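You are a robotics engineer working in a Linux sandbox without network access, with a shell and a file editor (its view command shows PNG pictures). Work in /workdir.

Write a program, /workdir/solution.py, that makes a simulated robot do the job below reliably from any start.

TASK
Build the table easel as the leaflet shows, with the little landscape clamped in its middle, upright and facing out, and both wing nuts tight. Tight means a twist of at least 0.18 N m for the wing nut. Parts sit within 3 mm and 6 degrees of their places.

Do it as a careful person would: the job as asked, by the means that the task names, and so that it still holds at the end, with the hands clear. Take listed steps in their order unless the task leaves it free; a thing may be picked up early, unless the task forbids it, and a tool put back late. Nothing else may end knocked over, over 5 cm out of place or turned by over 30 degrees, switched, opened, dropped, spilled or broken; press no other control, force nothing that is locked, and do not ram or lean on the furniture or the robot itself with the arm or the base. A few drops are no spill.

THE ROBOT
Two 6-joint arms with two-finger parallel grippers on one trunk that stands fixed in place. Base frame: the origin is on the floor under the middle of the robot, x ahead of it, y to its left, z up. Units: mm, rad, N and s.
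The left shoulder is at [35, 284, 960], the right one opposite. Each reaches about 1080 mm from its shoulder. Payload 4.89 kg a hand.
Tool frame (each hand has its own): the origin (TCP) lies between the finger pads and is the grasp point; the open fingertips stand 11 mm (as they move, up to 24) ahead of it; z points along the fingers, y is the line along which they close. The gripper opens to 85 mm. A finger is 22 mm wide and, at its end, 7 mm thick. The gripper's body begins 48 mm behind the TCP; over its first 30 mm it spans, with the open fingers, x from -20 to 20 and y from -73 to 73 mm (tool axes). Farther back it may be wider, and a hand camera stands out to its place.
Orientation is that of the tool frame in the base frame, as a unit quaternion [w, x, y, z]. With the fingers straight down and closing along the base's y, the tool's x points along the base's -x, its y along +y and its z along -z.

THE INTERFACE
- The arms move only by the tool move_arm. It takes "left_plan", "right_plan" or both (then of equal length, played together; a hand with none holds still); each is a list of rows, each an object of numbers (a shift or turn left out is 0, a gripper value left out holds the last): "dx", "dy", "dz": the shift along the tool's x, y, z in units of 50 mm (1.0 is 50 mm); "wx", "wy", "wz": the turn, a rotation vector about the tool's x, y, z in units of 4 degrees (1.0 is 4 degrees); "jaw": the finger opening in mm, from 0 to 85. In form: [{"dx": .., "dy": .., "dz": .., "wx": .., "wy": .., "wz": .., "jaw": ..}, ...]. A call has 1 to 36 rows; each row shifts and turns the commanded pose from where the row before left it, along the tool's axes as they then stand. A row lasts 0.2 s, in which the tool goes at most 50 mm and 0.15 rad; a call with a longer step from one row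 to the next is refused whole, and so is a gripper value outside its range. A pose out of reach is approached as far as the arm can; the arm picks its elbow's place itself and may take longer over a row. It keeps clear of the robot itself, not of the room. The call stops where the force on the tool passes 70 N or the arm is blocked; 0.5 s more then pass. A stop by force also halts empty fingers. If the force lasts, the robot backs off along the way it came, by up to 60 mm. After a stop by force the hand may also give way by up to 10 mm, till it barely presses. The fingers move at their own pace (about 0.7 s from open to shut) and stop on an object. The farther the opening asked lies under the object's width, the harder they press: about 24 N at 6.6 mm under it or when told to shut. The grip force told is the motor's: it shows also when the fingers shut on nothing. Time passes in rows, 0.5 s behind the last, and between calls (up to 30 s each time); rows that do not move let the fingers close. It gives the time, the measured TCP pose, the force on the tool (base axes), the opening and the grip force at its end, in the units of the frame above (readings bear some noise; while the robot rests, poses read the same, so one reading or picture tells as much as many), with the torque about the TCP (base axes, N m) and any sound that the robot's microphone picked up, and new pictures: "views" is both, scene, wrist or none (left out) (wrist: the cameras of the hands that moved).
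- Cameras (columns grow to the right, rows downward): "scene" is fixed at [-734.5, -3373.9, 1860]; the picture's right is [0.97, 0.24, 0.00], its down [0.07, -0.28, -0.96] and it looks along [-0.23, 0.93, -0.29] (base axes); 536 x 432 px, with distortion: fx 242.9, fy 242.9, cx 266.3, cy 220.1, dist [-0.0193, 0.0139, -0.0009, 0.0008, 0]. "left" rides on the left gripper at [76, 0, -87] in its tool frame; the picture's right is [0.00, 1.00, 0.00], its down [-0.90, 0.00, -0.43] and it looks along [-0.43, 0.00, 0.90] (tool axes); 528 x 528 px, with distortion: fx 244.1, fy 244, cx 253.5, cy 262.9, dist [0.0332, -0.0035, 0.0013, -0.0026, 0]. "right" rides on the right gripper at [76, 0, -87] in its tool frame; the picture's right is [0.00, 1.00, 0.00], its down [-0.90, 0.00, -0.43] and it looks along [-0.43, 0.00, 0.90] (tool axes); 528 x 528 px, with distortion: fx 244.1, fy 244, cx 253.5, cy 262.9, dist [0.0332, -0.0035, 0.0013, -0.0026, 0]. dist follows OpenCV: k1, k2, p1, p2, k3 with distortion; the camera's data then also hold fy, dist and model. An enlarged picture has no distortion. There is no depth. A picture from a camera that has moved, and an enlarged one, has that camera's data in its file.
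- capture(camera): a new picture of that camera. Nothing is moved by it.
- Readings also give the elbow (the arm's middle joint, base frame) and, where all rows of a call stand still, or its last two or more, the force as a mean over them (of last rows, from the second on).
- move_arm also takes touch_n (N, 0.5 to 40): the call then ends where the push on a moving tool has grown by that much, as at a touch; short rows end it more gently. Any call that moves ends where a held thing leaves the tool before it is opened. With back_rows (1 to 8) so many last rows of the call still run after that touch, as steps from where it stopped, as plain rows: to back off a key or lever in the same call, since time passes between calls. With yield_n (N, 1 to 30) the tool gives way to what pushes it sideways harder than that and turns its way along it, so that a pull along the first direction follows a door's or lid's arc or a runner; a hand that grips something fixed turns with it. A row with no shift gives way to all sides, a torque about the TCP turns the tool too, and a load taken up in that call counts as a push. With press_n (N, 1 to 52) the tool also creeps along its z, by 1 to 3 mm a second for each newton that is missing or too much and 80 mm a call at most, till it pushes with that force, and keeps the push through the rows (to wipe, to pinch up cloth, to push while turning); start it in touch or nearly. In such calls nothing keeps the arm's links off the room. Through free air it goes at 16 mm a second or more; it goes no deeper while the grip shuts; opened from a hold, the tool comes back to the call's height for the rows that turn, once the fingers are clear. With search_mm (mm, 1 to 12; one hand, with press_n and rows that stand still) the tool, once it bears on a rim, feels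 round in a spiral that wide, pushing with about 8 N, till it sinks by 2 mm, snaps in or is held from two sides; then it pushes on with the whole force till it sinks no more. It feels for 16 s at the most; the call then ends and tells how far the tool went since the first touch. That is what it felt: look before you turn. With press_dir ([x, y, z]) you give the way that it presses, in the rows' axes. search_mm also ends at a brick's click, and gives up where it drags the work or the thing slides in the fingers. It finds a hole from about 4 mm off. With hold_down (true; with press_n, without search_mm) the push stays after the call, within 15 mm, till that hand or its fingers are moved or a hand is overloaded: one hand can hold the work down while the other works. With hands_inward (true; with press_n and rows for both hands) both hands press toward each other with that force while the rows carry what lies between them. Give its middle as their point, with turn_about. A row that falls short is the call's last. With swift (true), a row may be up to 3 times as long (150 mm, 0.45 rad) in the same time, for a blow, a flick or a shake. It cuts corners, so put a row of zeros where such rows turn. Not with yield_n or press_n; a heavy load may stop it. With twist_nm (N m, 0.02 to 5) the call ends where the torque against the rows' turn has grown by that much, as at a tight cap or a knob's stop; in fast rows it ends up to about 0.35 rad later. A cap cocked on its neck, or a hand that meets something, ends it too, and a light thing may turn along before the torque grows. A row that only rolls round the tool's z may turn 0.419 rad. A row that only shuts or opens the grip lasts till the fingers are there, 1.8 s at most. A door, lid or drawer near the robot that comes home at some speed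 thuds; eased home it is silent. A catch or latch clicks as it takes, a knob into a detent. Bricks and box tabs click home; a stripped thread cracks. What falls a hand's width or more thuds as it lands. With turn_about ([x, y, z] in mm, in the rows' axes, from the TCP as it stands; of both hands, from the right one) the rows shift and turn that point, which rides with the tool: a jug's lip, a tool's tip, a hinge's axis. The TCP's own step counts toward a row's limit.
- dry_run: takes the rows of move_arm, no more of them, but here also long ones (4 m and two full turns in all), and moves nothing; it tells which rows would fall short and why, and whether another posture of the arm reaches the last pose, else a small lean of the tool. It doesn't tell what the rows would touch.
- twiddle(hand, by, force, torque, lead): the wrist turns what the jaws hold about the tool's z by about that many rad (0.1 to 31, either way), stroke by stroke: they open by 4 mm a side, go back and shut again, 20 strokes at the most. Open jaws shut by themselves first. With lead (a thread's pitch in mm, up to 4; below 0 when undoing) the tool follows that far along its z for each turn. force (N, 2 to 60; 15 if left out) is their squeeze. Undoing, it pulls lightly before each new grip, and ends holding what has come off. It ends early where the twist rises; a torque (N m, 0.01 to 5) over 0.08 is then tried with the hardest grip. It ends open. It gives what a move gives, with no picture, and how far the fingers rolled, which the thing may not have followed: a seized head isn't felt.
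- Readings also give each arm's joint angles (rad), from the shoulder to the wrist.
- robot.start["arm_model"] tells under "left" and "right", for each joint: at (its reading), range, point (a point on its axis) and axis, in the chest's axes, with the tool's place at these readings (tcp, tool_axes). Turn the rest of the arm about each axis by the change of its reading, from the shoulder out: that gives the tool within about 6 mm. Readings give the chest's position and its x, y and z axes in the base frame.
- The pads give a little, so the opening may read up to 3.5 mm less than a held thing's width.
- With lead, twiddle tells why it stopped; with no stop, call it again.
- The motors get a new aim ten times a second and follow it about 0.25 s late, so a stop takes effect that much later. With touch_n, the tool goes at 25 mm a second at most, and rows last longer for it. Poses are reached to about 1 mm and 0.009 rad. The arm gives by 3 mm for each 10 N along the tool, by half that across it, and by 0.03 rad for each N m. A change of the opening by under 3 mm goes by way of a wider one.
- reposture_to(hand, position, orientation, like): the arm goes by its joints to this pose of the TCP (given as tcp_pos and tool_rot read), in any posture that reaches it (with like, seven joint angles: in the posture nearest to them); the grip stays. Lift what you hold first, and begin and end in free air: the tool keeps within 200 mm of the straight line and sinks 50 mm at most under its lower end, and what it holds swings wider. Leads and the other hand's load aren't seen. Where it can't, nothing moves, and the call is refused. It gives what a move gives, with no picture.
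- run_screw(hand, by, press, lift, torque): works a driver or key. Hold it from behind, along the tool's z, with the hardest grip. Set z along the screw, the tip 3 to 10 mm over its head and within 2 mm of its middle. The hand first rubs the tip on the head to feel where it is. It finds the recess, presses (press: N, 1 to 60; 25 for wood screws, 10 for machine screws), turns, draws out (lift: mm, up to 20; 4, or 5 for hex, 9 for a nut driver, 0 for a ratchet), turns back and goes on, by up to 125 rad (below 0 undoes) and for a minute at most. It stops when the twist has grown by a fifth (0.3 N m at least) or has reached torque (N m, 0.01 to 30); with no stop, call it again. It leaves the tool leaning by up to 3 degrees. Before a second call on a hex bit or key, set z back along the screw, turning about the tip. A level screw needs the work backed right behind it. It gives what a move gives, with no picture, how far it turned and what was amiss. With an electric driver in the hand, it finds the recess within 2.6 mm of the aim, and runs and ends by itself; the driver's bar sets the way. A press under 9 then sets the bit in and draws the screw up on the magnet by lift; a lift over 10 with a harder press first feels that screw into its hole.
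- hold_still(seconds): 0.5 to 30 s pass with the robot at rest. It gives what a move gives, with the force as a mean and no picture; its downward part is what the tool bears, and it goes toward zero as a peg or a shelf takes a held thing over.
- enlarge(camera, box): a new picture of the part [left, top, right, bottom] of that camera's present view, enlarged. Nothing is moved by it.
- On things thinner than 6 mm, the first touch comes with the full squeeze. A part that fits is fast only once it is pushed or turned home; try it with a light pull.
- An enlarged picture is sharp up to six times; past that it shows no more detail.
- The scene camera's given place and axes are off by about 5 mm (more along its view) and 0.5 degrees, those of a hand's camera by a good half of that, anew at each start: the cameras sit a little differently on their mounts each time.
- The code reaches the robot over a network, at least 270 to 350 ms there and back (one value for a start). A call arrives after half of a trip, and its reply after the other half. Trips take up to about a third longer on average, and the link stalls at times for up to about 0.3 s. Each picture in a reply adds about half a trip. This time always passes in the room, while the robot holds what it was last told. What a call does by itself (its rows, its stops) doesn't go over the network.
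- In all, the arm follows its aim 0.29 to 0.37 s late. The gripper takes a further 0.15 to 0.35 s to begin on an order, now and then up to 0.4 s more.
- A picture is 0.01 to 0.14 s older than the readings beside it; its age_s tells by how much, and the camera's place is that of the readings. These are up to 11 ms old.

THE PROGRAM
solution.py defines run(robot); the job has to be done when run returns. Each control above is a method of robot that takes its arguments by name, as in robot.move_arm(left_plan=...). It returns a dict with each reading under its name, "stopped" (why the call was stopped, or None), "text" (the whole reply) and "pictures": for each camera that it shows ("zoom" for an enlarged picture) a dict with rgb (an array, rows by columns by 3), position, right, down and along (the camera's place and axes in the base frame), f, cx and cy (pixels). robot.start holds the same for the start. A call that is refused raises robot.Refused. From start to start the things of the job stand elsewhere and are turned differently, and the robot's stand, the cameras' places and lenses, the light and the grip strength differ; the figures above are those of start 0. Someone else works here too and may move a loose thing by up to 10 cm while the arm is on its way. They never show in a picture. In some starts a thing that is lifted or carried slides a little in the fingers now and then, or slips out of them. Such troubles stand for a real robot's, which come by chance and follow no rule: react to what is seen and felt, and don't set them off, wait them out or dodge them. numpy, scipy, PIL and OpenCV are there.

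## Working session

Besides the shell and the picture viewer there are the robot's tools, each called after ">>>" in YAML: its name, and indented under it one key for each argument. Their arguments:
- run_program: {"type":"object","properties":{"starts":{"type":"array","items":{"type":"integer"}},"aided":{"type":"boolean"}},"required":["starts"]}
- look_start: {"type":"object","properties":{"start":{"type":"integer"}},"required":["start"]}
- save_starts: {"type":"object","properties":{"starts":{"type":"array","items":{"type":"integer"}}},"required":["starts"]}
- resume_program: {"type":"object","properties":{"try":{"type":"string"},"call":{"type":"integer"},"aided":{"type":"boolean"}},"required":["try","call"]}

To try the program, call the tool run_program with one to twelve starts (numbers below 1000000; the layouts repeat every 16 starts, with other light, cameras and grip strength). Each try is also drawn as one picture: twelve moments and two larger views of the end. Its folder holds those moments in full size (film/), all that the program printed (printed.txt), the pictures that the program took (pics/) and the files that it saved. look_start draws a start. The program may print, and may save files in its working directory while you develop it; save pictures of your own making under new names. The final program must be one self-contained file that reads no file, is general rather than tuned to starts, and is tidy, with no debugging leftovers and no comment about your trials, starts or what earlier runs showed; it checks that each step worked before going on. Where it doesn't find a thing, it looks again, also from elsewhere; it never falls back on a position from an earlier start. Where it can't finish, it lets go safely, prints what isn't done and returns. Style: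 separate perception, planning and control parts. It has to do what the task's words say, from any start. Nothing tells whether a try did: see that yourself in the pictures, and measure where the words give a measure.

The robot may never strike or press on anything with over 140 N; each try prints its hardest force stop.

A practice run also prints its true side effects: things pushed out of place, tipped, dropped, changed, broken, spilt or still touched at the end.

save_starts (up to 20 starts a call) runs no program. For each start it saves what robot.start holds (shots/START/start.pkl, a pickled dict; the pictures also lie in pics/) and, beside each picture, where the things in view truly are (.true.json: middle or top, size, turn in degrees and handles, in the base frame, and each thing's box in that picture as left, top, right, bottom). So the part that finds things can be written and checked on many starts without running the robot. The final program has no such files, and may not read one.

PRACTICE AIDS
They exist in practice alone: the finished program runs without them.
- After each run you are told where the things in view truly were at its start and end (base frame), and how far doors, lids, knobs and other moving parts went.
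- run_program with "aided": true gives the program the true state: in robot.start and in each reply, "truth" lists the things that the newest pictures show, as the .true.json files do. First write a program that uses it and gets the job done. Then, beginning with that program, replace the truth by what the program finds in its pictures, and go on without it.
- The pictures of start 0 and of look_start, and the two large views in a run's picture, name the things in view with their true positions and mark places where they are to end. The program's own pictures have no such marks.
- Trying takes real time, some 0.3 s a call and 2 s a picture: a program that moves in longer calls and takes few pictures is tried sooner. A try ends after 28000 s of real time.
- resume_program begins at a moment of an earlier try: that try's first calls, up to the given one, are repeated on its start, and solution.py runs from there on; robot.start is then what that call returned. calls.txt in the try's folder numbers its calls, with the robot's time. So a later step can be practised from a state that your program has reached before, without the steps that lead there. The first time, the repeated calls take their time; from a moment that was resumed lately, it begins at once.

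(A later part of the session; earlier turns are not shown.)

```bash
cd /workdir && ls && wc -l src/*.py && cat mk.sh && ls runs | tail -20 && ls dev
```

```text
__pycache__
data
dev
lg.sh
mk.sh
pics
runs
shots
solution.py
src
start0
truth_tab.py
   181 src/a_geometry.py
   163 src/b_kit.py
   251 src/c_vision.py
   207 src/d_detect.py
   215 src/d_scene.py
   282 src/e_planning.py
   227 src/f_grips.py
   187 src/g_control.py
   251 src/h_looking.py
    96 src/i_nuts.py
   243 src/j_job.py
  2303 total
#!/bin/bash
# usage: mk.sh '{cfg json}'  -> dev build;  mk.sh final
cd /workdir
if [ "$1" = final ]; then cat src/*.py > solution.py; else echo "${1:-{\}}" > dev/cfg.json; cat src/*.py dev/hook.py > solution.py; fi
python3 -m pyflakes solution.py 2>/dev/null | head; python3 -m py_compile solution.py
021_start1
021_start12
021_start5
021_start8
022_start12
022_start14
022_start15
022_start2
023_start12
023_start14
023_start15
023_start2
024_start12
024_start14
024_start15
024_start2
025_start0
025_start15
025_start4
025_start8
base.py
cfg.json
d1.py
d2.py
d3.py
d4.py
d5.py
d6.py
e1.py
e2.py
e3.py
e4.py
e5.py
e6.py
e7.py
hook.py
kin0.py
lib.py
m2.py
m2lib.py
m3.py
m4.py
measure.py
mont.py
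ortho_dbg.py
p1.py
p2.py
shapes_dev.py
smoke.py
t1.py
t2.py
x.py
```

```bash
cd /workdir && cat src/a_geometry.py src/b_kit.py src/c_vision.py
```

```text
import collections
import functools
import itertools
import math

import cv2
import numpy as np
from scipy import ndimage
from scipy.spatial import ConvexHull, cKDTree
from scipy.spatial.transform import Rotation

# ======================================================================================
# Geometry. Poses are 4 x 4 matrices, lengths are in mm, angles in degrees unless noted.
# ======================================================================================

UP = np.array([0.0, 0.0, 1.0])
DEG = math.pi / 180


def shift(x=0.0, y=0.0, z=0.0):
    pose = np.eye(4)
    pose[:3, 3] = x, y, z
    return pose


def raised(pose, height):
    return shift(z=height) @ pose


def twist_pose(twist):
    """Pose from a shift (mm) and a rotation vector (rad)."""
    pose = shift(*twist[:3])
    pose[:3, :3] = cv2.Rodrigues(np.asarray(twist[3:], float))[0]
    return pose


def pose_twist(pose):
    return np.r_[pose[:3, 3], Rotation.from_matrix(pose[:3, :3]).as_rotvec()]


def turn(axis, degrees):
    twist = np.zeros(6)
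    twist[3 + "xyz".index(axis)] = degrees * DEG
    return twist_pose(twist)


def inv(pose):
    out = np.eye(4)
    out[:3, :3] = pose[:3, :3].T
    out[:3, 3] = -out[:3, :3] @ pose[:3, 3]
    return out


def apply(pose, points):
    return np.asarray(points, float) @ pose[:3, :3].T + pose[:3, 3]


def pose_from_axes(axes, origin):
    """Pose with these (slightly rounded) x, y and z axes."""
    u, _, vt = np.linalg.svd(np.array(axes, float).T)
    pose = shift(*origin)
    pose[:3, :3] = u @ vt
    return pose


def unit(v):
    return v / np.maximum(np.linalg.norm(v, axis=-1, keepdims=True), 1e-9)


def heading(pose):
    return math.atan2(pose[1, 0], pose[0, 0]) / DEG


def lean(pose):
    """Angle between the pose's z axis and the vertical."""
    return math.acos(np.clip(pose[2, 2], -1, 1)) / DEG


def pose_slant(tool):
    """Angle between the fingers and straight down."""
    return 180 - lean(tool)


def first(pair):
    return pair[0]


def gap_between(a, b):
    """Distance and angle between two poses."""
    twist = pose_twist(inv(a) @ b)
    return np.linalg.norm(twist[:3]), np.linalg.norm(twist[3:]) / DEG


def box_corners(xs, ys, zs):
    return np.array(list(itertools.product(xs, ys, zs)), float)


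def circle(centre, radius, count=16):
    a = (np.arange(count) + 0.5) * 2 * math.pi / count
    return np.c_[np.cos(a), np.sin(a), 0 * a] * radius + centre


class Solid:
    """A convex body, as the planes n . x + d <= 0."""

    def __init__(self, corners):
        self.corners = np.asarray(corners, float)
        self.planes = np.unique(ConvexHull(self.corners).equations.round(6), axis=0)

    def clearance(self, points):
        """A lower bound of each point's distance; below zero inside."""
        return (points @ self.planes[:, :3].T + self.planes[:, 3]).max(axis=-1)

    def hides(self, points, eye, margin):
        """Which lines of sight pass through the body, grown by the margin."""
        at_point = points @ self.planes[:, :3].T + self.planes[:, 3] - margin
        at_eye = self.planes[:, :3] @ eye + self.planes[:, 3] - margin
        with np.errstate(divide="ignore", invalid="ignore"):
            crossing = at_point / (at_point - at_eye)
        enter = np.where(at_point > 0, np.where(at_eye > 0, 2.0, crossing), 0.0).max(axis=1)
        leave = np.where((at_point <= 0) & (at_eye > 0), crossing, 1.0).min(axis=1)
        return enter < leave


class Shape:
    """A thing's convex solids, and the edges and round outlines that show in pictures."""

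    def __init__(self, spacing=3.0):
        self.spacing = spacing
        self.solids, self.rods = [], []
        self.points, self.tangents = np.zeros((0, 3)), np.zeros((0, 3))
        self.weights = np.zeros(0)
        self.corners = self.low = self.high = None

    def solid(self, corners):
        self.solids.append(Solid(corners))
        self.corners = np.vstack([solid.corners for solid in self.solids])
        self.low, self.high = self.corners.min(axis=0), self.corners.max(axis=0)

    def line(self, a, b, weight=1.0, spacing=None):
        a, b = np.array(a, float), np.array(b, float)
        count = max(1, round(np.linalg.norm(b - a) / (spacing or self.spacing)))
        along = (np.arange(count)[:, None] + 1) / (count + 1)
        self.points = np.vstack([self.points, a + along * (b - a)])
        self.tangents = np.vstack([self.tangents, np.tile(unit(b - a), (count, 1))])
        self.weights = np.r_[self.weights, np.full(count, weight)]

    def loop(self, corners, weight=1.0, spacing=None):
        for a, b in zip(corners, np.roll(corners, -1, axis=0)):
            self.line(a, b, weight, spacing)

    def tube(self, first, second, weight=1.0):
        """The edges of a prism or frustum between two like polygons."""
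        self.loop(first, weight)
        self.loop(second, weight)
        for a, b in zip(first, second):
            self.line(a, b, weight)

    def rod(self, a, b, radius, count):
        """The outline of a cylinder, which depends on where it is seen from."""
        a, b = np.array(a, float), np.array(b, float)
        along = (np.arange(count)[:, None] + 0.5) / count
        self.rods.append((a + along * (b - a), unit(b - a), radius))

    def outline(self, eye):
        """Edge points, tangents and weights that the shape itself leaves in view."""
        points, tangents, weights = [self.points], [self.tangents], [self.weights]
        for centres, axis, radius in self.rods:
            side = unit(np.cross(axis, centres - eye)) * radius
            points += [centres + side, centres - side]
            tangents.append(np.tile(axis, (2 * len(centres), 1)))
            weights.append(np.ones(2 * len(centres)))
        points, tangents, weights = map(np.concatenate, (points, tangents, weights))
        seen = ~self.hides(points, eye, -0.3)
        return points[seen], tangents[seen], weights[seen]

    def hides(self, points, eye, margin):
        hidden = np.zeros(len(points), bool)
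        for solid in self.solids:
            hidden |= solid.hides(points, eye, margin)
        return hidden


# ======================================================================================
# The kit. Each part's frame has x along its length, y to the easel's back, z up and its
# origin under its middle. Seats are the parts' places in the frame of the base.
# ======================================================================================

POST_X = 55.0            # mortises, holes and studs lie this far from the middle
BASE_TOP = 42.0
MORTISE_FLOOR = 6.0
SHOULDER = 245.0         # heights along an upright, from its foot
STUD_TIP = 267.0
PIN_TOP = 55.5
LEDGE_HOLE_Y, LEDGE_TOP, GROOVE_FLOOR = 8.5, 30.0, 16.0
LIP = (-26.4, -19.8)
CLAMP_HOLE_Y, CLAMP_GROOVE, CLAMP_TOP = 10.5, 7.0, 24.0
CANVAS_Y, CANVAS_TOP = -19.6, 130.0
HOLDER_FLOOR, HOLDER_TOP = 6.0, 20.0
RAIL_TOP = 14.0
HUB = 15.0
WINGSPAN = 39.0
THREAD_PITCH = 1.0


def rectangle(x, y, z, length, width):
    return np.array([[x + i * length / 2, y + j * width / 2, z] for i, j in ((-1, -1), (1, -1), (1, 1), (-1, 1))])


def section(profile, x):
    return np.array([[x, y, z] for y, z in profile], float)


def block_shape(length, width, height, spacing=3.0):
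    shape = Shape(spacing)
    low, high = rectangle(0, 0, 0.3, length, width), rectangle(0, 0, height, length, width)
    shape.tube(low, high)
    shape.solid(np.vstack([low, high]))
    return shape


def base_shape():
    shape = Shape()
    profile = [(-89.8, 1.0), (-89.8, 16.2), (-35.6, 41.6), (35.6, 41.6), (89.8, 16.2), (89.8, 1.0)]
    for side in (-1, 1):
        inner, outer = section(profile, side * 78.3), section(profile, side * 103.9)
        shape.solid(np.vstack([inner, outer]))
        shape.loop(inner)
        shape.loop(outer)
        for corner in (0, 1, 4, 5):
            shape.line(inner[corner], outer[corner])
        shape.loop(rectangle(side * POST_X, 0, BASE_TOP, 20.6, 14.5), spacing=1.5)
        for z in (1.0, BASE_TOP):
            shape.line((-78, side * 20, z), (78, side * 20, z))
    shape.solid(box_corners((-78.3, 78.3), (-20, 20), (1.0, BASE_TOP)))
    return shape


def upright_shape():
    shape = Shape(4.0)
    foot, neck = rectangle(0, 0, 0, 20, 13.9), rectangle(0, 0, SHOULDER - 8.2, 20, 13.9)
    top = rectangle(0, 0, SHOULDER - 0.2, 14.5, 8.7)
    shape.loop(foot, spacing=1.2)
    shape.loop(top, spacing=1.2)
    for low, middle, high in zip(foot, neck, top):
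        shape.line(low, middle)
        shape.line(middle, high, spacing=1.2)
    shape.solid(np.vstack([foot, neck, top]))
    shape.rod((0, 0, SHOULDER + 1), (0, 0, STUD_TIP - 1.5), 2.85, 14)
    shape.loop(circle((0, 0, STUD_TIP - 0.3), 2.4, 12))
    shape.solid(np.vstack([circle((0, 0, z), 2.7, 8) for z in (SHOULDER, STUD_TIP - 0.5)]))
    for side in (-1, 1):
        shape.rod((side * 10.5, 0, PIN_TOP - 3), (side * 15, 0, PIN_TOP - 3), 2.95, 5)
    return shape


def grooved_shape(length, height, groove, floor, hole_y):
    """A bar with two holes and a groove, which opens upward if its floor is the higher half's."""
    shape = Shape()
    rim, back = (height, 0.5) if floor > height / 2 else (0.5, height)
    front, rear = groove
    profile = [(-26.4, back), (-26.4, rim), (front, rim), (front, floor),
               (rear, floor), (rear, rim), (26.4, rim), (26.4, back)]
    ends = (-length / 2, length / 2)
    shape.tube(section(profile, ends[0]), section(profile, ends[1]))
    for ys, z in (((-26.4, front), rim), ((-26.4, 26.4), floor), ((rear, 26.4), rim)):
        shape.solid(box_corners(ends, ys, (back, z)))
    for side, z in itertools.product((-1, 1), (0.5, height)):
        shape.loop(rectangle(side * POST_X, hole_y, z, 21.4, 15.0), spacing=1.5)
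    return shape


def rail_shape():
    shape = block_shape(149.7, 23.8, RAIL_TOP)
    for side, z in itertools.product((-1, 1), (0.3, RAIL_TOP)):
        shape.loop(circle((side * POST_X, 0, z), 4.2))
    return shape


def nut_shape():
    shape = Shape(1.5)
    shape.solid(np.vstack([circle((0, 0, z), 7.45) for z in (0.5, 10.8)]))
    shape.rod((0, 0, 1), (0, 0, 10), 7.45, 5)
    for z, radius, count in ((0.7, 7.45, 20), (10.8, 7.2, 20), (10.8, 3.45, 12)):
        shape.loop(circle((0, 0, z), radius, count))
    wing = [(7.2, 4.2), (12.0, 5.7), (19.4, 13.0), (17.6, 18.9), (12.1, 18.9), (4.9, 10.8)]
    for side in (-1, 1):
        faces = [np.array([[side * x, y, z] for x, z in wing]) for y in (-1.6, 1.6)]
        shape.solid(np.vstack(faces))
        for face, k in itertools.product(faces, range(5)):
            shape.line(face[k], face[k + 1])
        for k in (2, 3, 4):
            shape.line(faces[0][k], faces[1][k])
    return shape


def holder_shape():
    shape = Shape()
    for side in (-1, 1):
        low, high = (rectangle(0, side * 17.5, z, 90, 17) for z in (0.5, HOLDER_TOP))
        shape.tube(low, high)
        shape.solid(np.vstack([low, high]))
    return shape


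def leaflet_shape():
    shape = Shape(8.0)
    profile = [(-96, 0), (0, 265), (96, 0)]
    left, right = section(profile, -210), section(profile, 210)
    shape.solid(np.vstack([left, right]))
    shape.loop([left[0], right[0], right[1], left[1]])
    return shape


SHAPES = {
    "base": base_shape(),
    "upright": upright_shape(),
    "ledge": grooved_shape(199.8, LEDGE_TOP, (LIP[1], -2.4), GROOVE_FLOOR, LEDGE_HOLE_Y),
    "canvas": block_shape(179.4, 15.9, CANVAS_TOP - 0.5),
    "clamp": grooved_shape(149.8, CLAMP_TOP, (-18.5, 0.3), CLAMP_GROOVE, CLAMP_HOLE_Y),
    "rail": rail_shape(),
    "nut": nut_shape(),
    "holder": holder_shape(),
    "leaflet": leaflet_shape(),
}

LEDGE_Z = MORTISE_FLOOR + PIN_TOP
CANVAS_Z = LEDGE_Z + GROOVE_FLOOR
RAIL_Z = MORTISE_FLOOR + SHOULDER
STUD_Z = MORTISE_FLOOR + STUD_TIP
SEATS = {
    "upright": [shift(side * POST_X, 0, MORTISE_FLOOR) for side in (-1, 1)],
    "ledge": [shift(0, -LEDGE_HOLE_Y, LEDGE_Z)],
    "canvas": [shift(0, CANVAS_Y, CANVAS_Z)],
    "clamp": [shift(0, -CLAMP_HOLE_Y, CANVAS_Z + CANVAS_TOP - CLAMP_GROOVE)],
    "rail": [shift(0, 0, RAIL_Z)],
    "nut": [shift(side * POST_X, 0, RAIL_Z + RAIL_TOP) for side in (-1, 1)],
}

# How each thing may rest on the table, about a point under its middle.
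RESTS = {kind: [np.eye(4)] for kind in SHAPES}
RESTS["upright"] = [shift(0, SHOULDER / 2, 7) @ turn("x", 90)]
RESTS["canvas"] += [shift(z=HOLDER_FLOOR), shift(z=HOLDER_TOP)]
ONE_SIDED = ("upright", "ledge", "canvas", "clamp")


# ======================================================================================
# Perception, part 1: pictures, and fitting a shape's edges to them.
# ======================================================================================

def fingertip_reach(opening):
    """How far the fingertips stand ahead of the TCP; they swing forward as they shut."""
    swing = math.asin(opening / 114.3 - 0.087)
    return 11.0 + 53.5 * (math.cos(swing) - math.cos(41 * DEG))


def gripper_shape(opening):
    """What of the gripper can come between its own camera and the work, in the tool frame."""
    shape = Shape()
    tip, pad = fingertip_reach(opening), opening / 2
    shape.solid(box_corners((-20, 20), (-36, 36), (-100, -48)))
    for side in (-1, 1):
        shape.solid(np.vstack([box_corners((-11, 11), (side * pad, side * (pad + 7)), (tip,)),
                               box_corners((-11, 11), (side * pad, side * (pad + 14)), (tip - 8, tip - 38))]))
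        shape.solid(np.vstack([box_corners((-19, 19), (side * pad, side * (pad + 30)), (tip - 36,)),
                               box_corners((-19, 19), (side * 6, side * 72), (-80,))]))
    return shape


class Mount:
    """Where a hand's camera sits: as the robot gives it, and the correction found for it."""

    def __init__(self, tool, picture):
        self.given = inv(tool) @ self.given_pose(picture)
        self.correction = np.eye(4)
        self.lens = picture
        self.table_colour = None

    @staticmethod
    def given_pose(picture):
        return pose_from_axes([picture["right"], picture["down"], picture["along"]], picture["position"])

    @property
    def camera(self):
        return self.given @ self.correction


def project(lens, local):
    """Pixels of points given in the camera's frame."""
    depth = np.maximum(local[..., 2], 1.0)
    x, y = local[..., 0] / depth, local[..., 1] / depth
    if "dist" in lens:
        k1, k2, p1, p2, k3 = lens["dist"]
        r2 = np.minimum(x * x + y * y, 4.0)
        gain = 1 + r2 * (k1 + r2 * (k2 + r2 * k3))
        x, y = (x * gain + 2 * p1 * x * y + p2 * (r2 + 2 * x * x),
                y * gain + p1 * (r2 + 2 * y * y) + 2 * p2 * x * y)
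    return np.stack([lens["f"] * x + lens["cx"], lens.get("fy", lens["f"]) * y + lens["cy"]], axis=-1)


def sample(image, pixels):
    pixels = pixels.astype(np.float32)
    return cv2.remap(image, pixels[..., 0], pixels[..., 1], cv2.INTER_LINEAR, borderMode=cv2.BORDER_REPLICATE)


class View:
    """A hand camera's picture, with its place and its colour gradients."""

    def __init__(self, picture, mount, opening):
        self.lens, self.mount = picture, mount
        self.tool = Mount.given_pose(picture) @ inv(mount.given)
        self.gripper = gripper_shape(opening)
        self.lab = cv2.cvtColor(np.asarray(picture["rgb"], np.float32) / 255, cv2.COLOR_RGB2LAB)
        smooth = cv2.GaussianBlur(self.lab, (0, 0), 0.8)
        self.gx = cv2.Sobel(smooth, cv2.CV_32F, 1, 0, scale=1 / 8)
        self.gy = cv2.Sobel(smooth, cv2.CV_32F, 0, 1, scale=1 / 8)

    @property
    def pose(self):
        return self.tool @ self.mount.camera

    @property
    def eye(self):
        return self.pose[:3, 3]

    def chroma(self):
        logs = np.log(cv2.GaussianBlur(np.float32(self.lens["rgb"]), (0, 0), 0.6) + 8)
        return logs[..., ::2] - logs[..., 1:2]

    def clear(self):
        """A mask of the pixels that the gripper leaves free."""
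        mask = np.pad(1 - self.covered([(self.gripper, self.tool)])[1:-1, 1:-1], 1)
        return cv2.erode(mask, np.ones((7, 7)))

    def covered(self, blockers):
        """A mask of the pixels that show these (shape, pose) pairs."""
        mask = np.zeros(self.lab.shape[:2], np.float32)
        for shape, pose in blockers:
            for solid in shape.solids:
                corners = np.clip(self.pixels(apply(pose, solid.corners)), -2e4, 2e4)
                cv2.fillConvexPoly(mask, cv2.convexHull(np.rint(corners).astype(np.int32)), 1)
        return mask

    def pixels(self, points):
        return project(self.lens, apply(inv(self.pose), points))

    def shows(self, points, blockers=()):
        """Which points lie in the picture, clear of the gripper and of the (shape, pose) blockers."""
        local = apply(inv(self.pose), points)
        pixels = project(self.lens, local)
        height, width = self.lab.shape[:2]
        seen = (local[:, 2] > 20) & (pixels > 4).all(axis=1) & (pixels < (width - 5, height - 5)).all(axis=1)
        for shape, pose, margin in [(self.gripper, self.tool, 1.0)] + [(s, p, -0.3) for s, p in blockers]:
            back = inv(pose)
            seen[seen] = ~shape.hides(apply(back, points[seen]), apply(back, self.eye), margin)
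        return seen


class Edges:
    """A shape's visible edge points in one view, and how edge-like the picture is across each."""

    CONTRAST = 1.5
    BEVEL = 0.3    # mm by which an edge may seem to lie off, however close the view

    def __init__(self, shape, pose, view, blockers=()):
        self.view = view
        points, tangents, weights = shape.outline(apply(inv(pose), view.eye))
        seen = view.shows(apply(pose, points), blockers)
        points, tangents, weights = points[seen], tangents[seen], weights[seen]
        pixels = view.pixels(apply(pose, points))
        along = view.pixels(apply(pose, points + 0.1 * tangents)) - pixels
        self.points, self.pixels = points, pixels
        self.normals = unit(along)[:, ::-1] * (1, -1)
        self.weights = weights * self.distinct(tangents)
        steps = [view.pixels(apply(pose, points + 0.1 * axis)) - pixels for axis in np.eye(3)]
        self.pull = np.stack([(step * self.normals).sum(axis=1) / 0.1 for step in steps], axis=1)
        self.slopes = np.c_[self.pull, np.cross(points, self.pull)]
        scale = np.median(np.linalg.norm(self.pull, axis=1)) if len(points) else 0.0
        self.slack = max(1.0, self.BEVEL * scale)
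        self.trust = 1 / (1 + 4 * (self.BEVEL * scale) ** 2)

    def distinct(self, tangents):
        """Less weight for edges that nearly fall together in the picture, as they blur each other."""
        weights = np.ones(len(self.points))
        if len(weights) > 1:
            a, b = cKDTree(self.pixels).query_pairs(9, output_type="ndarray").T
            across = np.abs(((self.pixels[a] - self.pixels[b]) * self.normals[a]).sum(axis=1))
            apart = np.linalg.norm(np.cross(self.points[a] - self.points[b], tangents[a]), axis=1)
            close = (np.abs((self.normals[a] * self.normals[b]).sum(axis=1)) > 0.95) & (across < 3) & (apart > 1.2)
            weights[a[close]] = weights[b[close]] = 0.3
        return weights

    def strength(self, reach):
        """Gradient across the edge, less that along it, from -reach to reach pixels off each point."""
        offsets = np.arange(-reach, reach + 1)
        spots = self.pixels[:, None] + offsets[:, None] * self.normals[:, None]
        tangent = (self.normals[:, ::-1] * (1, -1))[:, None]
        gx, gy = (sum(sample(g, spots + k * tangent) for k in (-1.5, 0, 1.5)) / 3
                  for g in (self.view.gx, self.view.gy))
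        nx, ny = self.normals[:, 0, None, None], self.normals[:, 1, None, None]
        across = np.linalg.norm(gx * nx + gy * ny, axis=2)
        return np.maximum(across - np.linalg.norm(gy * nx - gx * ny, axis=2), 0)

    def peaks(self, reach):
        """Offsets (pixels) and scores (0 to 1) of the sharp edges across each point."""
        strength = self.strength(reach + 3)
        far_before, before, middle, after, far_after = (
            strength[:, 3 + k:strength.shape[1] - 3 + k] for k in (-3, -1, 0, 1, 3))
        height = np.maximum(middle - 0.8 * np.minimum(far_before, far_after), 0)
        scores = np.where((middle >= before) & (middle > after), height / (height + self.CONTRAST), 0)
        fine = 0.5 * (before - after) / np.minimum(before + after - 2 * middle, -1e-6)
        return np.arange(-reach, reach + 1) + np.clip(fine, -0.5, 0.5), scores

    def match(self, spread):
        """For each point the offset of the likeliest edge within about the spread, and its score."""
        spread *= self.slack
        offsets, scores = self.peaks(math.ceil(2 * spread))
        best = (scores * np.exp(-0.5 * (offsets / spread) ** 2)).argmax(axis=1)
        rows = np.arange(len(best))
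        return offsets[rows, best], scores[rows, best]


def visible_edges(shape, pose, views, blockers):
    edges = [Edges(shape, pose, view, blockers) for view in views]
    return [e for e in edges if len(e.points)]


def search_pose(shape, pose, views, freedom, blockers):
    """Coarse step: of many poses drawn from the freedom, the one with most edges under the outline."""
    random = np.random.default_rng(0)
    tables = []
    for edges in visible_edges(shape, pose, views, blockers):
        slopes = edges.slopes @ freedom
        spread = np.linalg.norm(slopes, axis=1)
        reach = int(np.clip(3 * np.percentile(spread, 80), 4, 120))
        tables.append((slopes, edges.peaks(reach)[1], edges.weights, reach, np.median(spread)))
    best = np.zeros((1, freedom.shape[1]))
    for scatter in (1.2, 0.4, 0.15):
        draws = np.repeat(best, 2400 // len(best), axis=0)
        draws = np.vstack([best, draws + scatter * random.normal(size=draws.shape)])
        total = np.zeros(len(draws))
        for slopes, scores, weights, reach, spread in tables:
            width = max(1.0, 0.15 * scatter * spread)
            bump = -0.3 * (np.arange(-math.ceil(2 * width), math.ceil(2 * width) + 1) / width) ** 2
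            wide = np.maximum(ndimage.grey_dilation(scores, structure=0.5 * bump[None]), 0)
            columns = np.clip(np.rint(draws @ slopes.T).astype(int) + reach, 0, 2 * reach)
            total += wide[np.arange(len(wide)), columns] @ weights
        total *= 1 - 0.006 * (draws ** 2).sum(axis=1)
        best = draws[np.argsort(-total)[:24]]
    return best[0]


def robust_weights(offsets, scores, edges, spread):
    return edges.trust * edges.weights * scores ** 2 / (1 + (2 * offsets / spread / edges.slack) ** 2) ** 2


def fit_pose(shape, guess, views, freedom, blockers=(), search=True):
    """The pose near the guess at which the shape's edges lie on those of the pictures.

    The columns of freedom are the twists (in the shape's frame) by which the guess may be off.
    """
    amount = search_pose(shape, guess, views, freedom, blockers) if search else np.zeros(freedom.shape[1])
    for spread in (4.0, 3.0, 2.0, 1.5, 1.2):
        matrix, vector = np.eye(len(amount)), -amount
        for edges in visible_edges(shape, guess @ twist_pose(freedom @ amount), views, blockers):
            offsets, scores = edges.match(spread)
            slopes = edges.slopes @ freedom
            weighted = slopes.T * robust_weights(offsets, scores, edges, spread)
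            matrix, vector = matrix + weighted @ slopes, vector + weighted @ offsets
        amount = amount + np.linalg.solve(matrix, vector)
    return guess @ twist_pose(freedom @ amount)


def agreement(shape, pose, views, blockers=(), credit=0.0):
    """The share of the outline that lies on an edge, in the direction where it is least.

    Credit counts as so many points found, for a thing that is trusted to be there while it is hidden.
    """
    total, found = (2 + credit) * np.eye(2), credit * np.eye(2)
    for edges in visible_edges(shape, pose, views, blockers):
        offsets, scores = edges.match(1.5)
        hit = np.clip(scores / 0.3, 0, 1) * (np.abs(offsets) < 1.8 * edges.slack)
        total = total + (edges.normals.T * edges.weights) @ edges.normals
        found = found + (edges.normals.T * edges.weights * hit) @ edges.normals
    return np.linalg.eigvals(np.linalg.solve(total, found)).real.min()


def freedom_in(frame, shifts, turns):
    """Freedom for fit_pose: shifts (mm) and turns (degrees) along the axes of a frame on the shape."""
    axes, origin = frame[:3, :3].T, frame[:3, 3]
    columns = [np.r_[axis, 0, 0, 0] * size for axis, size in zip(axes, shifts) if size]
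    columns += [np.r_[np.cross(origin, axis), axis] * size * DEG for axis, size in zip(axes, turns) if size]
    return np.array(columns).T
```

```bash
cd /workdir && cat src/d_detect.py src/d_scene.py
```

```text
# ======================================================================================
# Perception, part 2: finding things on the table, and calibrating a camera on them.
# ======================================================================================

def ramp(value, low, high):
    return np.clip((value - low) / (high - low), 0, 1)


def hues(view):
    """How much redder and how much bluer than the table each pixel is, as logarithms."""
    return cv2.split(view.chroma - view.mount.table_colour)


def brassy(view):
    red, blue = hues(view)
    return ramp(blue + 1.5 * np.maximum(red - 0.05, 0), -0.15, -0.5) * ramp(red, -0.3, -0.2)


def papery(view):
    red, blue = hues(view)
    return ramp(blue - red, 0.18, 0.32) * ramp(red, -0.45, -0.35) * ramp(view.lab[..., 0], 25, 40)


def painted(view):
    """The blues and greens of the landscape, which neither wood nor bare canvas has."""
    return ramp(hues(view)[0], -0.3, -0.42)


def vivid(view):
    """Colours far from the line on which those of paper and of all woods lie."""
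    red, blue = hues(view)
    along = np.clip(0.6 * red - 0.8 * blue, -0.35, 0.25)
    return ramp(np.hypot(red - 0.6 * along, blue + 0.8 * along), 0.15, 0.3)


class Ground:
    """A square grid over the table, onto which pictures are laid at a chosen height."""

    def __init__(self, centre, radius, cell=2.5):
        self.cell = cell
        steps = np.arange(-radius, radius, cell)
        self.xy = np.stack(np.meshgrid(steps, steps), axis=-1) + centre[:2]

    def level(self, z):
        return np.dstack([self.xy, np.full(self.xy.shape[:2], z)])

    def laid(self, view, z, image):
        """An image of the view as it falls on the level z, and how well each cell is seen."""
        local = apply(inv(view.pose), self.level(z))
        pixels = project(view.lens, local)
        steepness = np.maximum(view.eye[2] - z, 0) / np.linalg.norm(local, axis=2)
        return sample(image, pixels), sample(view.clear, pixels) * (local[..., 2] > 20) * steepness ** 3

    def fused(self, views, z, images, blockers=()):
        """The mean of the views' images on a level, leaving out what the blockers hide."""
        total, weights = 0.0, 0.03
        for view, image in zip(views, images):
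            values, weight = self.laid(view, z, image)
            weight = weight * (1 - self.laid(view, z, view.covered(blockers))[0])
            total, weights = total + weight * values, weights + weight
        return np.float32(total / weights)

    def edge_field(self, views, z):
        """How edge-like the views find each cell on a level: a complex number at twice the edge's angle."""
        total, weights = 0.0, 0.1
        for view in views:
            lab, weight = self.laid(view, z, view.lab)
            slope = cv2.Sobel(lab, cv2.CV_32F, 1, 0, scale=1 / 8) + 1j * cv2.Sobel(lab, cv2.CV_32F, 0, 1, scale=1 / 8)
            field = -(slope ** 2).sum(axis=2)
            total, weights = total + weight * field / (np.abs(field) + 9.0), weights + weight
        return ndimage.gaussian_filter(np.complex64(total / weights), 0.6)

    def mean_under(self, image, offsets, yaw):
        """For each cell, the image's mean over these offsets (mm) from it, turned by the yaw."""
        cells = np.rint(apply(turn("z", yaw), offsets)[:, :2] / self.cell).astype(int)
        pad, size = np.abs(cells).max(), len(image)
        padded, total = np.pad(image, pad), np.zeros_like(image)
        for column, row in cells + pad:
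            total += padded[row:row + size, column:column + size]
        return total / len(cells)

    def best_places(self, score_at, yaws, z, count):
        """The poses at the highest local maxima of a score over cells and yaws."""
        best, best_yaw = np.zeros(self.xy.shape[:2], np.float32), np.zeros(self.xy.shape[:2])
        for yaw in yaws:
            score = score_at(yaw)
            best_yaw[score > best] = yaw
            best = np.maximum(best, score)
        tops = np.argwhere((best >= ndimage.maximum_filter(best, round(60 / self.cell))) & (best > 0))
        tops = [tuple(top) for top in tops[np.argsort(-best[tuple(tops.T)])[:count]]]
        return [shift(*self.xy[top], z) @ turn("z", best_yaw[top]) for top in tops]


def table_height(views, centre):
    """The level on which two views agree best."""
    ground = Ground(centre, 350, 3.0)
    levels = np.arange(450.0, min(view.eye[2] for view in views) - 200, 4.0)
    scores = []
    for z in levels:
        (a, seen_a), (b, seen_b) = (ground.laid(view, z, view.lab) for view in views)
        a, b = (np.tanh((lab - cv2.GaussianBlur(lab, (0, 0), 2.0)) / 1.5) for lab in (a, b))
        both = cv2.erode(np.float32(np.minimum(seen_a, seen_b) > 0.2), np.ones((9, 9)))[..., None]
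        scores.append((a * b * both).sum() / math.sqrt((a * a * both).sum() * (b * b * both).sum() + 1e5))
    return levels[np.argmax(scores)]


def outline_places(shape, rest, yaws, views, ground, table, count):
    """Places on the table where the top edges of a shape, resting so, lie on edges of the views."""
    points, tangents = apply(rest, shape.points), shape.tangents @ rest[:3, :3].T
    top = points[:, 2].max()
    sides = []
    for axis in (0, 1):
        edge = points[(points[:, 2] > top - 3.0) & (np.abs(tangents[:, axis]) > 0.9)]
        edge = edge[np.unique(np.rint(edge[:, :2] / np.roll((7.0, 2.0), axis)), axis=0, return_index=True)[1]]
        sides += [(1 - 2 * axis, edge[side * edge[:, 1 - axis] > 0]) for side in (-1, 1)]
    field = ground.edge_field(views, table + top)

    def score_at(yaw):
        along = np.float32((field * np.complex64(np.exp(-2j * yaw * DEG))).real)
        return math.prod(ground.mean_under(np.maximum(sign * along, 0), edge, yaw) + 0.02 for sign, edge in sides)

    return ground.best_places(score_at, yaws, table, count)


def patch_places(image, inside, outsides, yaws, ground, table, count):
    """Places on the table where an image is high on the inside points and low on each group outside."""
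    def score_at(yaw):
        around = [ground.mean_under(image, points, yaw) for points in outsides]
        return ground.mean_under(image, inside, yaw) - np.max(around, axis=0) - 0.05

    return ground.best_places(score_at, yaws, table, count)


def nut_places(views, ground, table, count, blockers):
    image = ground.fused(views, table + 9, map(brassy, views), blockers)
    inside = np.vstack([circle((0, 0, 0), 5, 8), box_corners((-15, -12, -9, 9, 12, 15), (0,), (0,))])
    outsides = [box_corners((-4, 0, 4), (-10.5, 10.5), (0,)), circle((0, 0, 0), 28, 12)]
    return patch_places(image, inside, outsides, range(0, 180, 15), ground, table, count)


def leaflet_places(views, ground, table, count, blockers):
    """Places where paper begins along a line that has the robot before it."""
    image = ground.fused(views, table, map(papery, views), blockers)
    along = np.linspace(-200, 200, 21)
    front = box_corners(along, (-106,), (0,))
    outsides = [np.vstack([front[::2], box_corners((-240, -222, 222, 240), (-90, -80), (0,))]), front]
    inside = box_corners(along, (-88, -62), (0,))
    x, y = ground.xy.mean(axis=(0, 1))
    return patch_places(image, inside, outsides, math.atan2(y, x) / DEG + np.arange(-180, 0, 3), ground, table, count)


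def table_colour(views, centre, table):
    """The commonest chroma on the table around a point."""
    laid = [Ground(centre, 200, 5.0).laid(view, table, view.chroma) for view in views]
    return np.median(np.vstack([chroma[weight > 0.05] for chroma, weight in laid]), axis=0)


def vivid_patches(views, ground, table, blockers):
    """Points of the table that large things of vivid colours stand on or hide: other people's things."""
    coloured = np.uint8(ground.fused(views, table + 20, map(vivid, views), blockers) > 0.4)
    labels, count = ndimage.label(cv2.dilate(coloured, np.ones((round(28 / ground.cell),) * 2)))
    mask = np.zeros_like(coloured)
    for label in range(1, count + 1):
        cells = np.argwhere((labels == label) & (coloured > 0))[:, ::-1]
        if len(cells) * ground.cell ** 2 > 2500:
            cv2.fillConvexPoly(mask, cv2.convexHull(np.int32(cells)), 1)
    return ground.xy[mask > 0]


def colour_share(test, pose, points, views, blockers):
    """How much of a colour the views show at these points of a thing, or None if they hardly show them."""
    total = weights = 0.0
    for view in views:
        spots = apply(pose, points)
        pixels = view.pixels(spots[view.shows(spots, blockers)])
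        if len(pixels) > 2:
            breadth = np.linalg.svd(pixels - pixels.mean(axis=0), compute_uv=False).min()
            total, weights = total + breadth * sample(test(view), pixels[None]).mean(), weights + breadth
    return total / weights if weights > 0.02 * np.linalg.norm(np.ptp(points, axis=0)) else None


def calibrate(mount, shape, pose, views, freedom, blockers=()):
    """Correct a camera's mount so that all its views show the shape at one pose. Returns that pose."""
    spread = np.r_[np.full(3, 4.0), np.full(3, 0.3 * DEG)]
    loose = freedom_in(np.eye(4), (5, 5, 5), (0.4, 0.4, 0.8))
    seen_at = [fit_pose(shape, pose, [view], loose, blockers) for view in views]
    size = 6 + freedom.shape[1]
    for reach in (2.0, 3.0, 2.5, 2.0, 1.5):
        matrix, vector = np.eye(size), np.r_[-pose_twist(mount.correction) / spread, np.zeros(size - 6)]
        for view, own in zip(views, seen_at):
            for edges in visible_edges(shape, own, [view], blockers):
                offsets, scores = edges.match(reach)
                found = edges.pixels + offsets[:, None] * edges.normals
                misses = ((found - view.pixels(apply(pose, edges.points))) * edges.normals).sum(axis=1)
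                local = inv(view.pose) @ pose
                pull = edges.pull @ local[:3, :3].T
                slopes = np.c_[-np.c_[pull, np.cross(apply(local, edges.points), pull)] * spread,
                               edges.slopes @ freedom]
                weighted = slopes.T * robust_weights(offsets, scores, edges, reach) * 0.12
                matrix, vector = matrix + weighted @ slopes, vector + weighted @ misses
        step = np.linalg.solve(matrix, vector)
        mount.correction = mount.correction @ twist_pose(step[:6] * spread)
        pose = pose @ twist_pose(freedom @ step[6:])
        seen_at = [pose] * len(views)
    return pose


# ======================================================================================
# Perception, part 3: what is known of the things on the table.
# ======================================================================================

class Thing:
    """A part or other thing; its pose is None while it is lost or in a hand."""

    def __init__(self, kind):
        self.kind, self.shape = kind, SHAPES[kind]
        self.pose = None
        self.seat = None
        self.rest = RESTS[kind][0]

    @property
    def corners(self):
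        return apply(self.pose, self.shape.corners)

    @property
    def middle(self):
        return (self.corners.min(axis=0) + self.corners.max(axis=0)) / 2


def upright_frame(shape, pose):
    """In the shape's frame: a frame under its middle with the axes of the robot's base."""
    corners = apply(pose, shape.corners)
    return inv(pose) @ shift(*corners.mean(axis=0)[:2], corners[:, 2].min())


def sliding(shape, pose, distance, angle, height=0.0):
    """The freedom of a thing that may have slid and turned on the table."""
    return freedom_in(upright_frame(shape, pose), (distance, distance, height), (0, 0, angle))


def best_views(shape, pose, views, blockers, count=4):
    """The views that show most of a shape, largest."""
    def worth(view):
        edges = Edges(shape, pose, view, blockers)
        return np.linalg.norm(edges.pull, axis=1).sum()
    return sorted(views, key=worth, reverse=True)[:count] if len(views) > count else views


class Scene:
    """The table, the things on it, and the room that they leave."""

    CLUTTER_HEIGHT = 115.0
    LIKE = 0.62
    MARKS = {"upright": (brassy, 0.25, box_corners((-1, 1), (-1, 1), (250, 256, 262))),
             "nut": (brassy, 0.25, np.vstack([circle((0, 0, 10.8), 5.5, 6), box_corners((-13, 13), (0,), (12, 15))])),
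             "canvas": (painted, 0.25, box_corners((-60, -20, 20, 60), (-8.2,), (40, 70, 100))),
             "leaflet": (papery, 0.7, np.array([(x, 0.362 * z - 97, z) for x in range(-190, 200, 38)
                                                for z in (15, 90, 165, 240)]))}

    def __init__(self, headroom, elbowroom):
        self.headroom = headroom    # the height under which all counts as taken until the table is surveyed
        self.elbowroom = elbowroom  # and how far an arm may reach until the leaflet has shown where the wall is
        self.table = None
        self.clutter = self.patch = None
        self.holder_empty = False
        kinds = "base canvas holder leaflet ledge clamp rail upright upright nut nut".split()
        self.things = [Thing(kind) for kind in kinds]
        self.base, self.canvas, self.holder, self.leaflet = self.things[:4]

    def of_kind(self, kind):
        return [thing for thing in self.things if thing.kind == kind]

    def placed(self, but=()):
        return [thing for thing in self.things if thing.pose is not None and thing not in but]

    def easel(self):
        return [self.base] + [thing for thing in self.things if thing.seat is not None]

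    def move_easel(self, pose):
        """Note a new pose of the base; the mounted parts go along."""
        motion = pose @ inv(self.base.pose)
        for part in self.easel():
            part.pose = motion @ part.pose

    def face_from_leaflet(self):
        """The base is the same both ways round: call the side away from the leaflet its front."""
        if self.base.pose[:3, 1] @ self.leaflet.pose[:3, 1] < 0:
            self.base.pose = self.base.pose @ turn("z", 180)

    def open_seats(self, kind):
        taken = [thing.seat[:3, 3] for thing in self.of_kind(kind) if thing.seat is not None]
        return [seat for seat in SEATS[kind] if not any(np.allclose(seat[:3, 3], spot) for spot in taken)]

    def seat_pose(self, kind, seat, spot):
        """Where a seat is, going by the parts that bear it, and of the two studs by that nearer to the spot."""
        if kind == "upright":
            return self.base.pose @ seat
        if kind == "canvas":
            ledge = self.of_kind("ledge")[0]
            pose = ledge.pose @ inv(ledge.seat) @ seat
            return pose @ shift(x=-(inv(self.base.pose) @ pose)[0, 3])
        posts = sorted(self.of_kind("upright"), key=lambda post: post.seat[0, 3])
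        tips = [apply(post.pose, (0, 0, STUD_TIP)) for post in posts]
        across = self.of_kind("clamp")[0].pose[:3, 0] if kind == "rail" else tips[1] - tips[0]
        frame = shift(*np.mean(tips, axis=0)) @ turn("z", math.atan2(across[1], across[0]) / DEG) @ shift(z=-STUD_Z)
        if kind in ("rail", "nut"):
            near = np.argmin([np.linalg.norm(tip - spot) for tip in tips])
            frame[:3, 3] += tips[near] - apply(frame, (posts[near].seat[0, 3], 0, STUD_Z))
        return frame @ seat

    def blockers(self, *but):
        return [(thing.shape, thing.pose) for thing in self.placed(but)]

    def gaps(self, spheres, ignore=()):
        """Each sphere's clearance."""
        points = spheres[..., :3].reshape(-1, 3)
        gaps = points[:, 2] - (self.table if self.clutter is not None else self.headroom)
        if "table" in ignore:
            gaps += 1000
        for thing in self.placed(ignore):
            local = apply(inv(thing.pose), points)
            near = (np.maximum(thing.shape.low - local, local - thing.shape.high) < 90).all(axis=1)
            for solid in thing.shape.solids if near.any() else ():
                gaps[near] = np.minimum(gaps[near], solid.clearance(local[near]))
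            if thing is self.leaflet:
                gaps = np.minimum(gaps, 110 - local[:, 1])
        if self.clutter is not None:
            above = points[:, 2] - self.table - self.CLUTTER_HEIGHT
            low = above < 90
            beside = self.clutter.query(points[low, :2], distance_upper_bound=90)[0]
            gaps[low] = np.minimum(gaps[low], np.hypot(np.maximum(above[low], 0), beside) - 2)
        return gaps.reshape(spheres.shape[:-1]) - spheres[..., 3]

    def mark_ground(self):
        """Note the patch of the table that the things have shown to be there."""
        corners = np.vstack([thing.corners for thing in self.placed([self.leaflet])])[:, :2]
        self.patch = ConvexHull(corners).equations

    def overhang(self, points):
        """How far each point lies outside the patch."""
        return (points[..., :2] @ self.patch[:, :2].T + self.patch[:, 2]).max(axis=-1)

    def supports(self, thing, poses):
        """At which of these poses the middle half of a thing lies over the patch."""
        core = (thing.shape.corners + thing.shape.corners.mean(axis=0)) / 2
        return self.overhang(np.einsum("nij,kj->nki", poses[:, :3, :3], core) + poses[:, None, :3, 3]).max(axis=1) < 0

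    def spots(self, thing):
        """Points of the patch with some room around them for a thing."""
        points = Ground(self.base.middle, 500, 22.0).level(self.table).reshape(-1, 3)
        points = points[self.overhang(points) < -10]
        return points[self.gaps(np.c_[points + 10 * UP, 0 * points[:, 0]], [thing, "table"]) > 20]

    def map_clutter(self, views):
        ground = Ground(self.base.middle, 640, 4.0)
        patches = vivid_patches(views, ground, self.table, self.blockers())
        self.clutter = cKDTree(np.vstack([patches, ground.xy[0, 0] - 1e4]))

    def is_taken(self, thing, pose):
        """Whether the thing, at this pose, would lie in another."""
        points = apply(pose, thing.shape.points[::5] * 0.8 + thing.shape.corners.mean(axis=0) * 0.2)
        inside = np.zeros(len(points), bool)
        for other in self.placed([thing, self.holder]):
            for solid in other.shape.solids:
                inside |= solid.clearance(apply(inv(other.pose), points)) < 2.0
        return inside.mean() > 0.12

    def likeness(self, thing, pose, views):
        """How well the views bear out the thing at a pose, from 0 to 1: by its edges, and its colour if it tells."""
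        blockers = self.blockers(thing)
        score = agreement(thing.shape, pose, best_views(thing.shape, pose, views, blockers), blockers)
        if thing is self.leaflet:
            score = min(1.0, 1.6 * score)
        if thing.kind in self.MARKS:
            test, full, points = self.MARKS[thing.kind]
            opaque = [(thing.shape, pose)] if thing in (self.canvas, self.leaflet) else []
            share = colour_share(test, pose, points, views, blockers + opaque)
            score *= 0.8 if share is None else 0.5 + 0.5 * ramp(share, 0.4 * full, full)
        return score

    def places(self, thing, rest, views, centre, radius):
        blockers = self.blockers(thing)
        if thing is self.leaflet:
            return leaflet_places(views, Ground(centre, radius + 100, 4.0), self.table, 4, blockers)
        if thing.kind == "nut":
            return nut_places(views, Ground(centre, radius), self.table, 7, blockers)
        yaws = np.arange(0, 360 if thing.kind in ONE_SIDED else 180, 2.5)
        places = outline_places(thing.shape, rest, yaws, views, Ground(centre, radius), self.table, 7)
        return places + [place @ turn("z", 180) for place in places if thing.kind in ONE_SIDED]

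    def fit_resting(self, thing, guess, views):
        """The pose near a guess at which the views show a thing that rests on the table."""
        distance, angle = {"nut": (3, 8), "leaflet": (10, 1.5)}.get(thing.kind, (3, 1.5))
        blockers = self.blockers(thing)
        return fit_pose(thing.shape, guess, best_views(thing.shape, guess, views, blockers),
                        sliding(thing.shape, guess, distance, angle), blockers)

    def candidates(self, thing, views, centre, radius):
        """Poses on the table at which the views may show a thing, as (likeness, pose), best first."""
        in_holder = thing is self.canvas and not self.holder_empty
        rests = [shift(z=HOLDER_FLOOR)] if in_holder else RESTS[thing.kind]
        guesses = [place @ rest for rest in rests for place in self.places(thing, rest, views, centre, radius)]
        poses = [self.fit_resting(thing, guess, views) for guess in guesses if not self.is_taken(thing, guess)]
        return sorted(((self.likeness(thing, pose, views), pose) for pose in poses), key=first, reverse=True)

    def find(self, things, views, centre, radius):
        """Look for the lost ones of these things. Returns those that are still lost."""
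        for kind in dict.fromkeys(thing.kind for thing in things if thing.pose is None):
            lost = [thing for thing in things if thing.kind == kind and thing.pose is None]
            for likeness, pose in self.candidates(lost[0], views, centre, radius):
                if lost and likeness > self.LIKE and not self.is_taken(lost[0], pose):
                    self.put(lost.pop(0), pose)
        return [thing for thing in things if thing.pose is None]

    def put(self, thing, pose):
        """Note where a loose thing lies. The canvas's holder is under it until it is first taken out."""
        thing.pose = pose
        thing.rest = max(RESTS[thing.kind], key=lambda rest: rest[2, :3] @ pose[2, :3])
        if thing is self.canvas and not self.holder_empty:
            self.holder.pose = raised(pose, -HOLDER_FLOOR)
```

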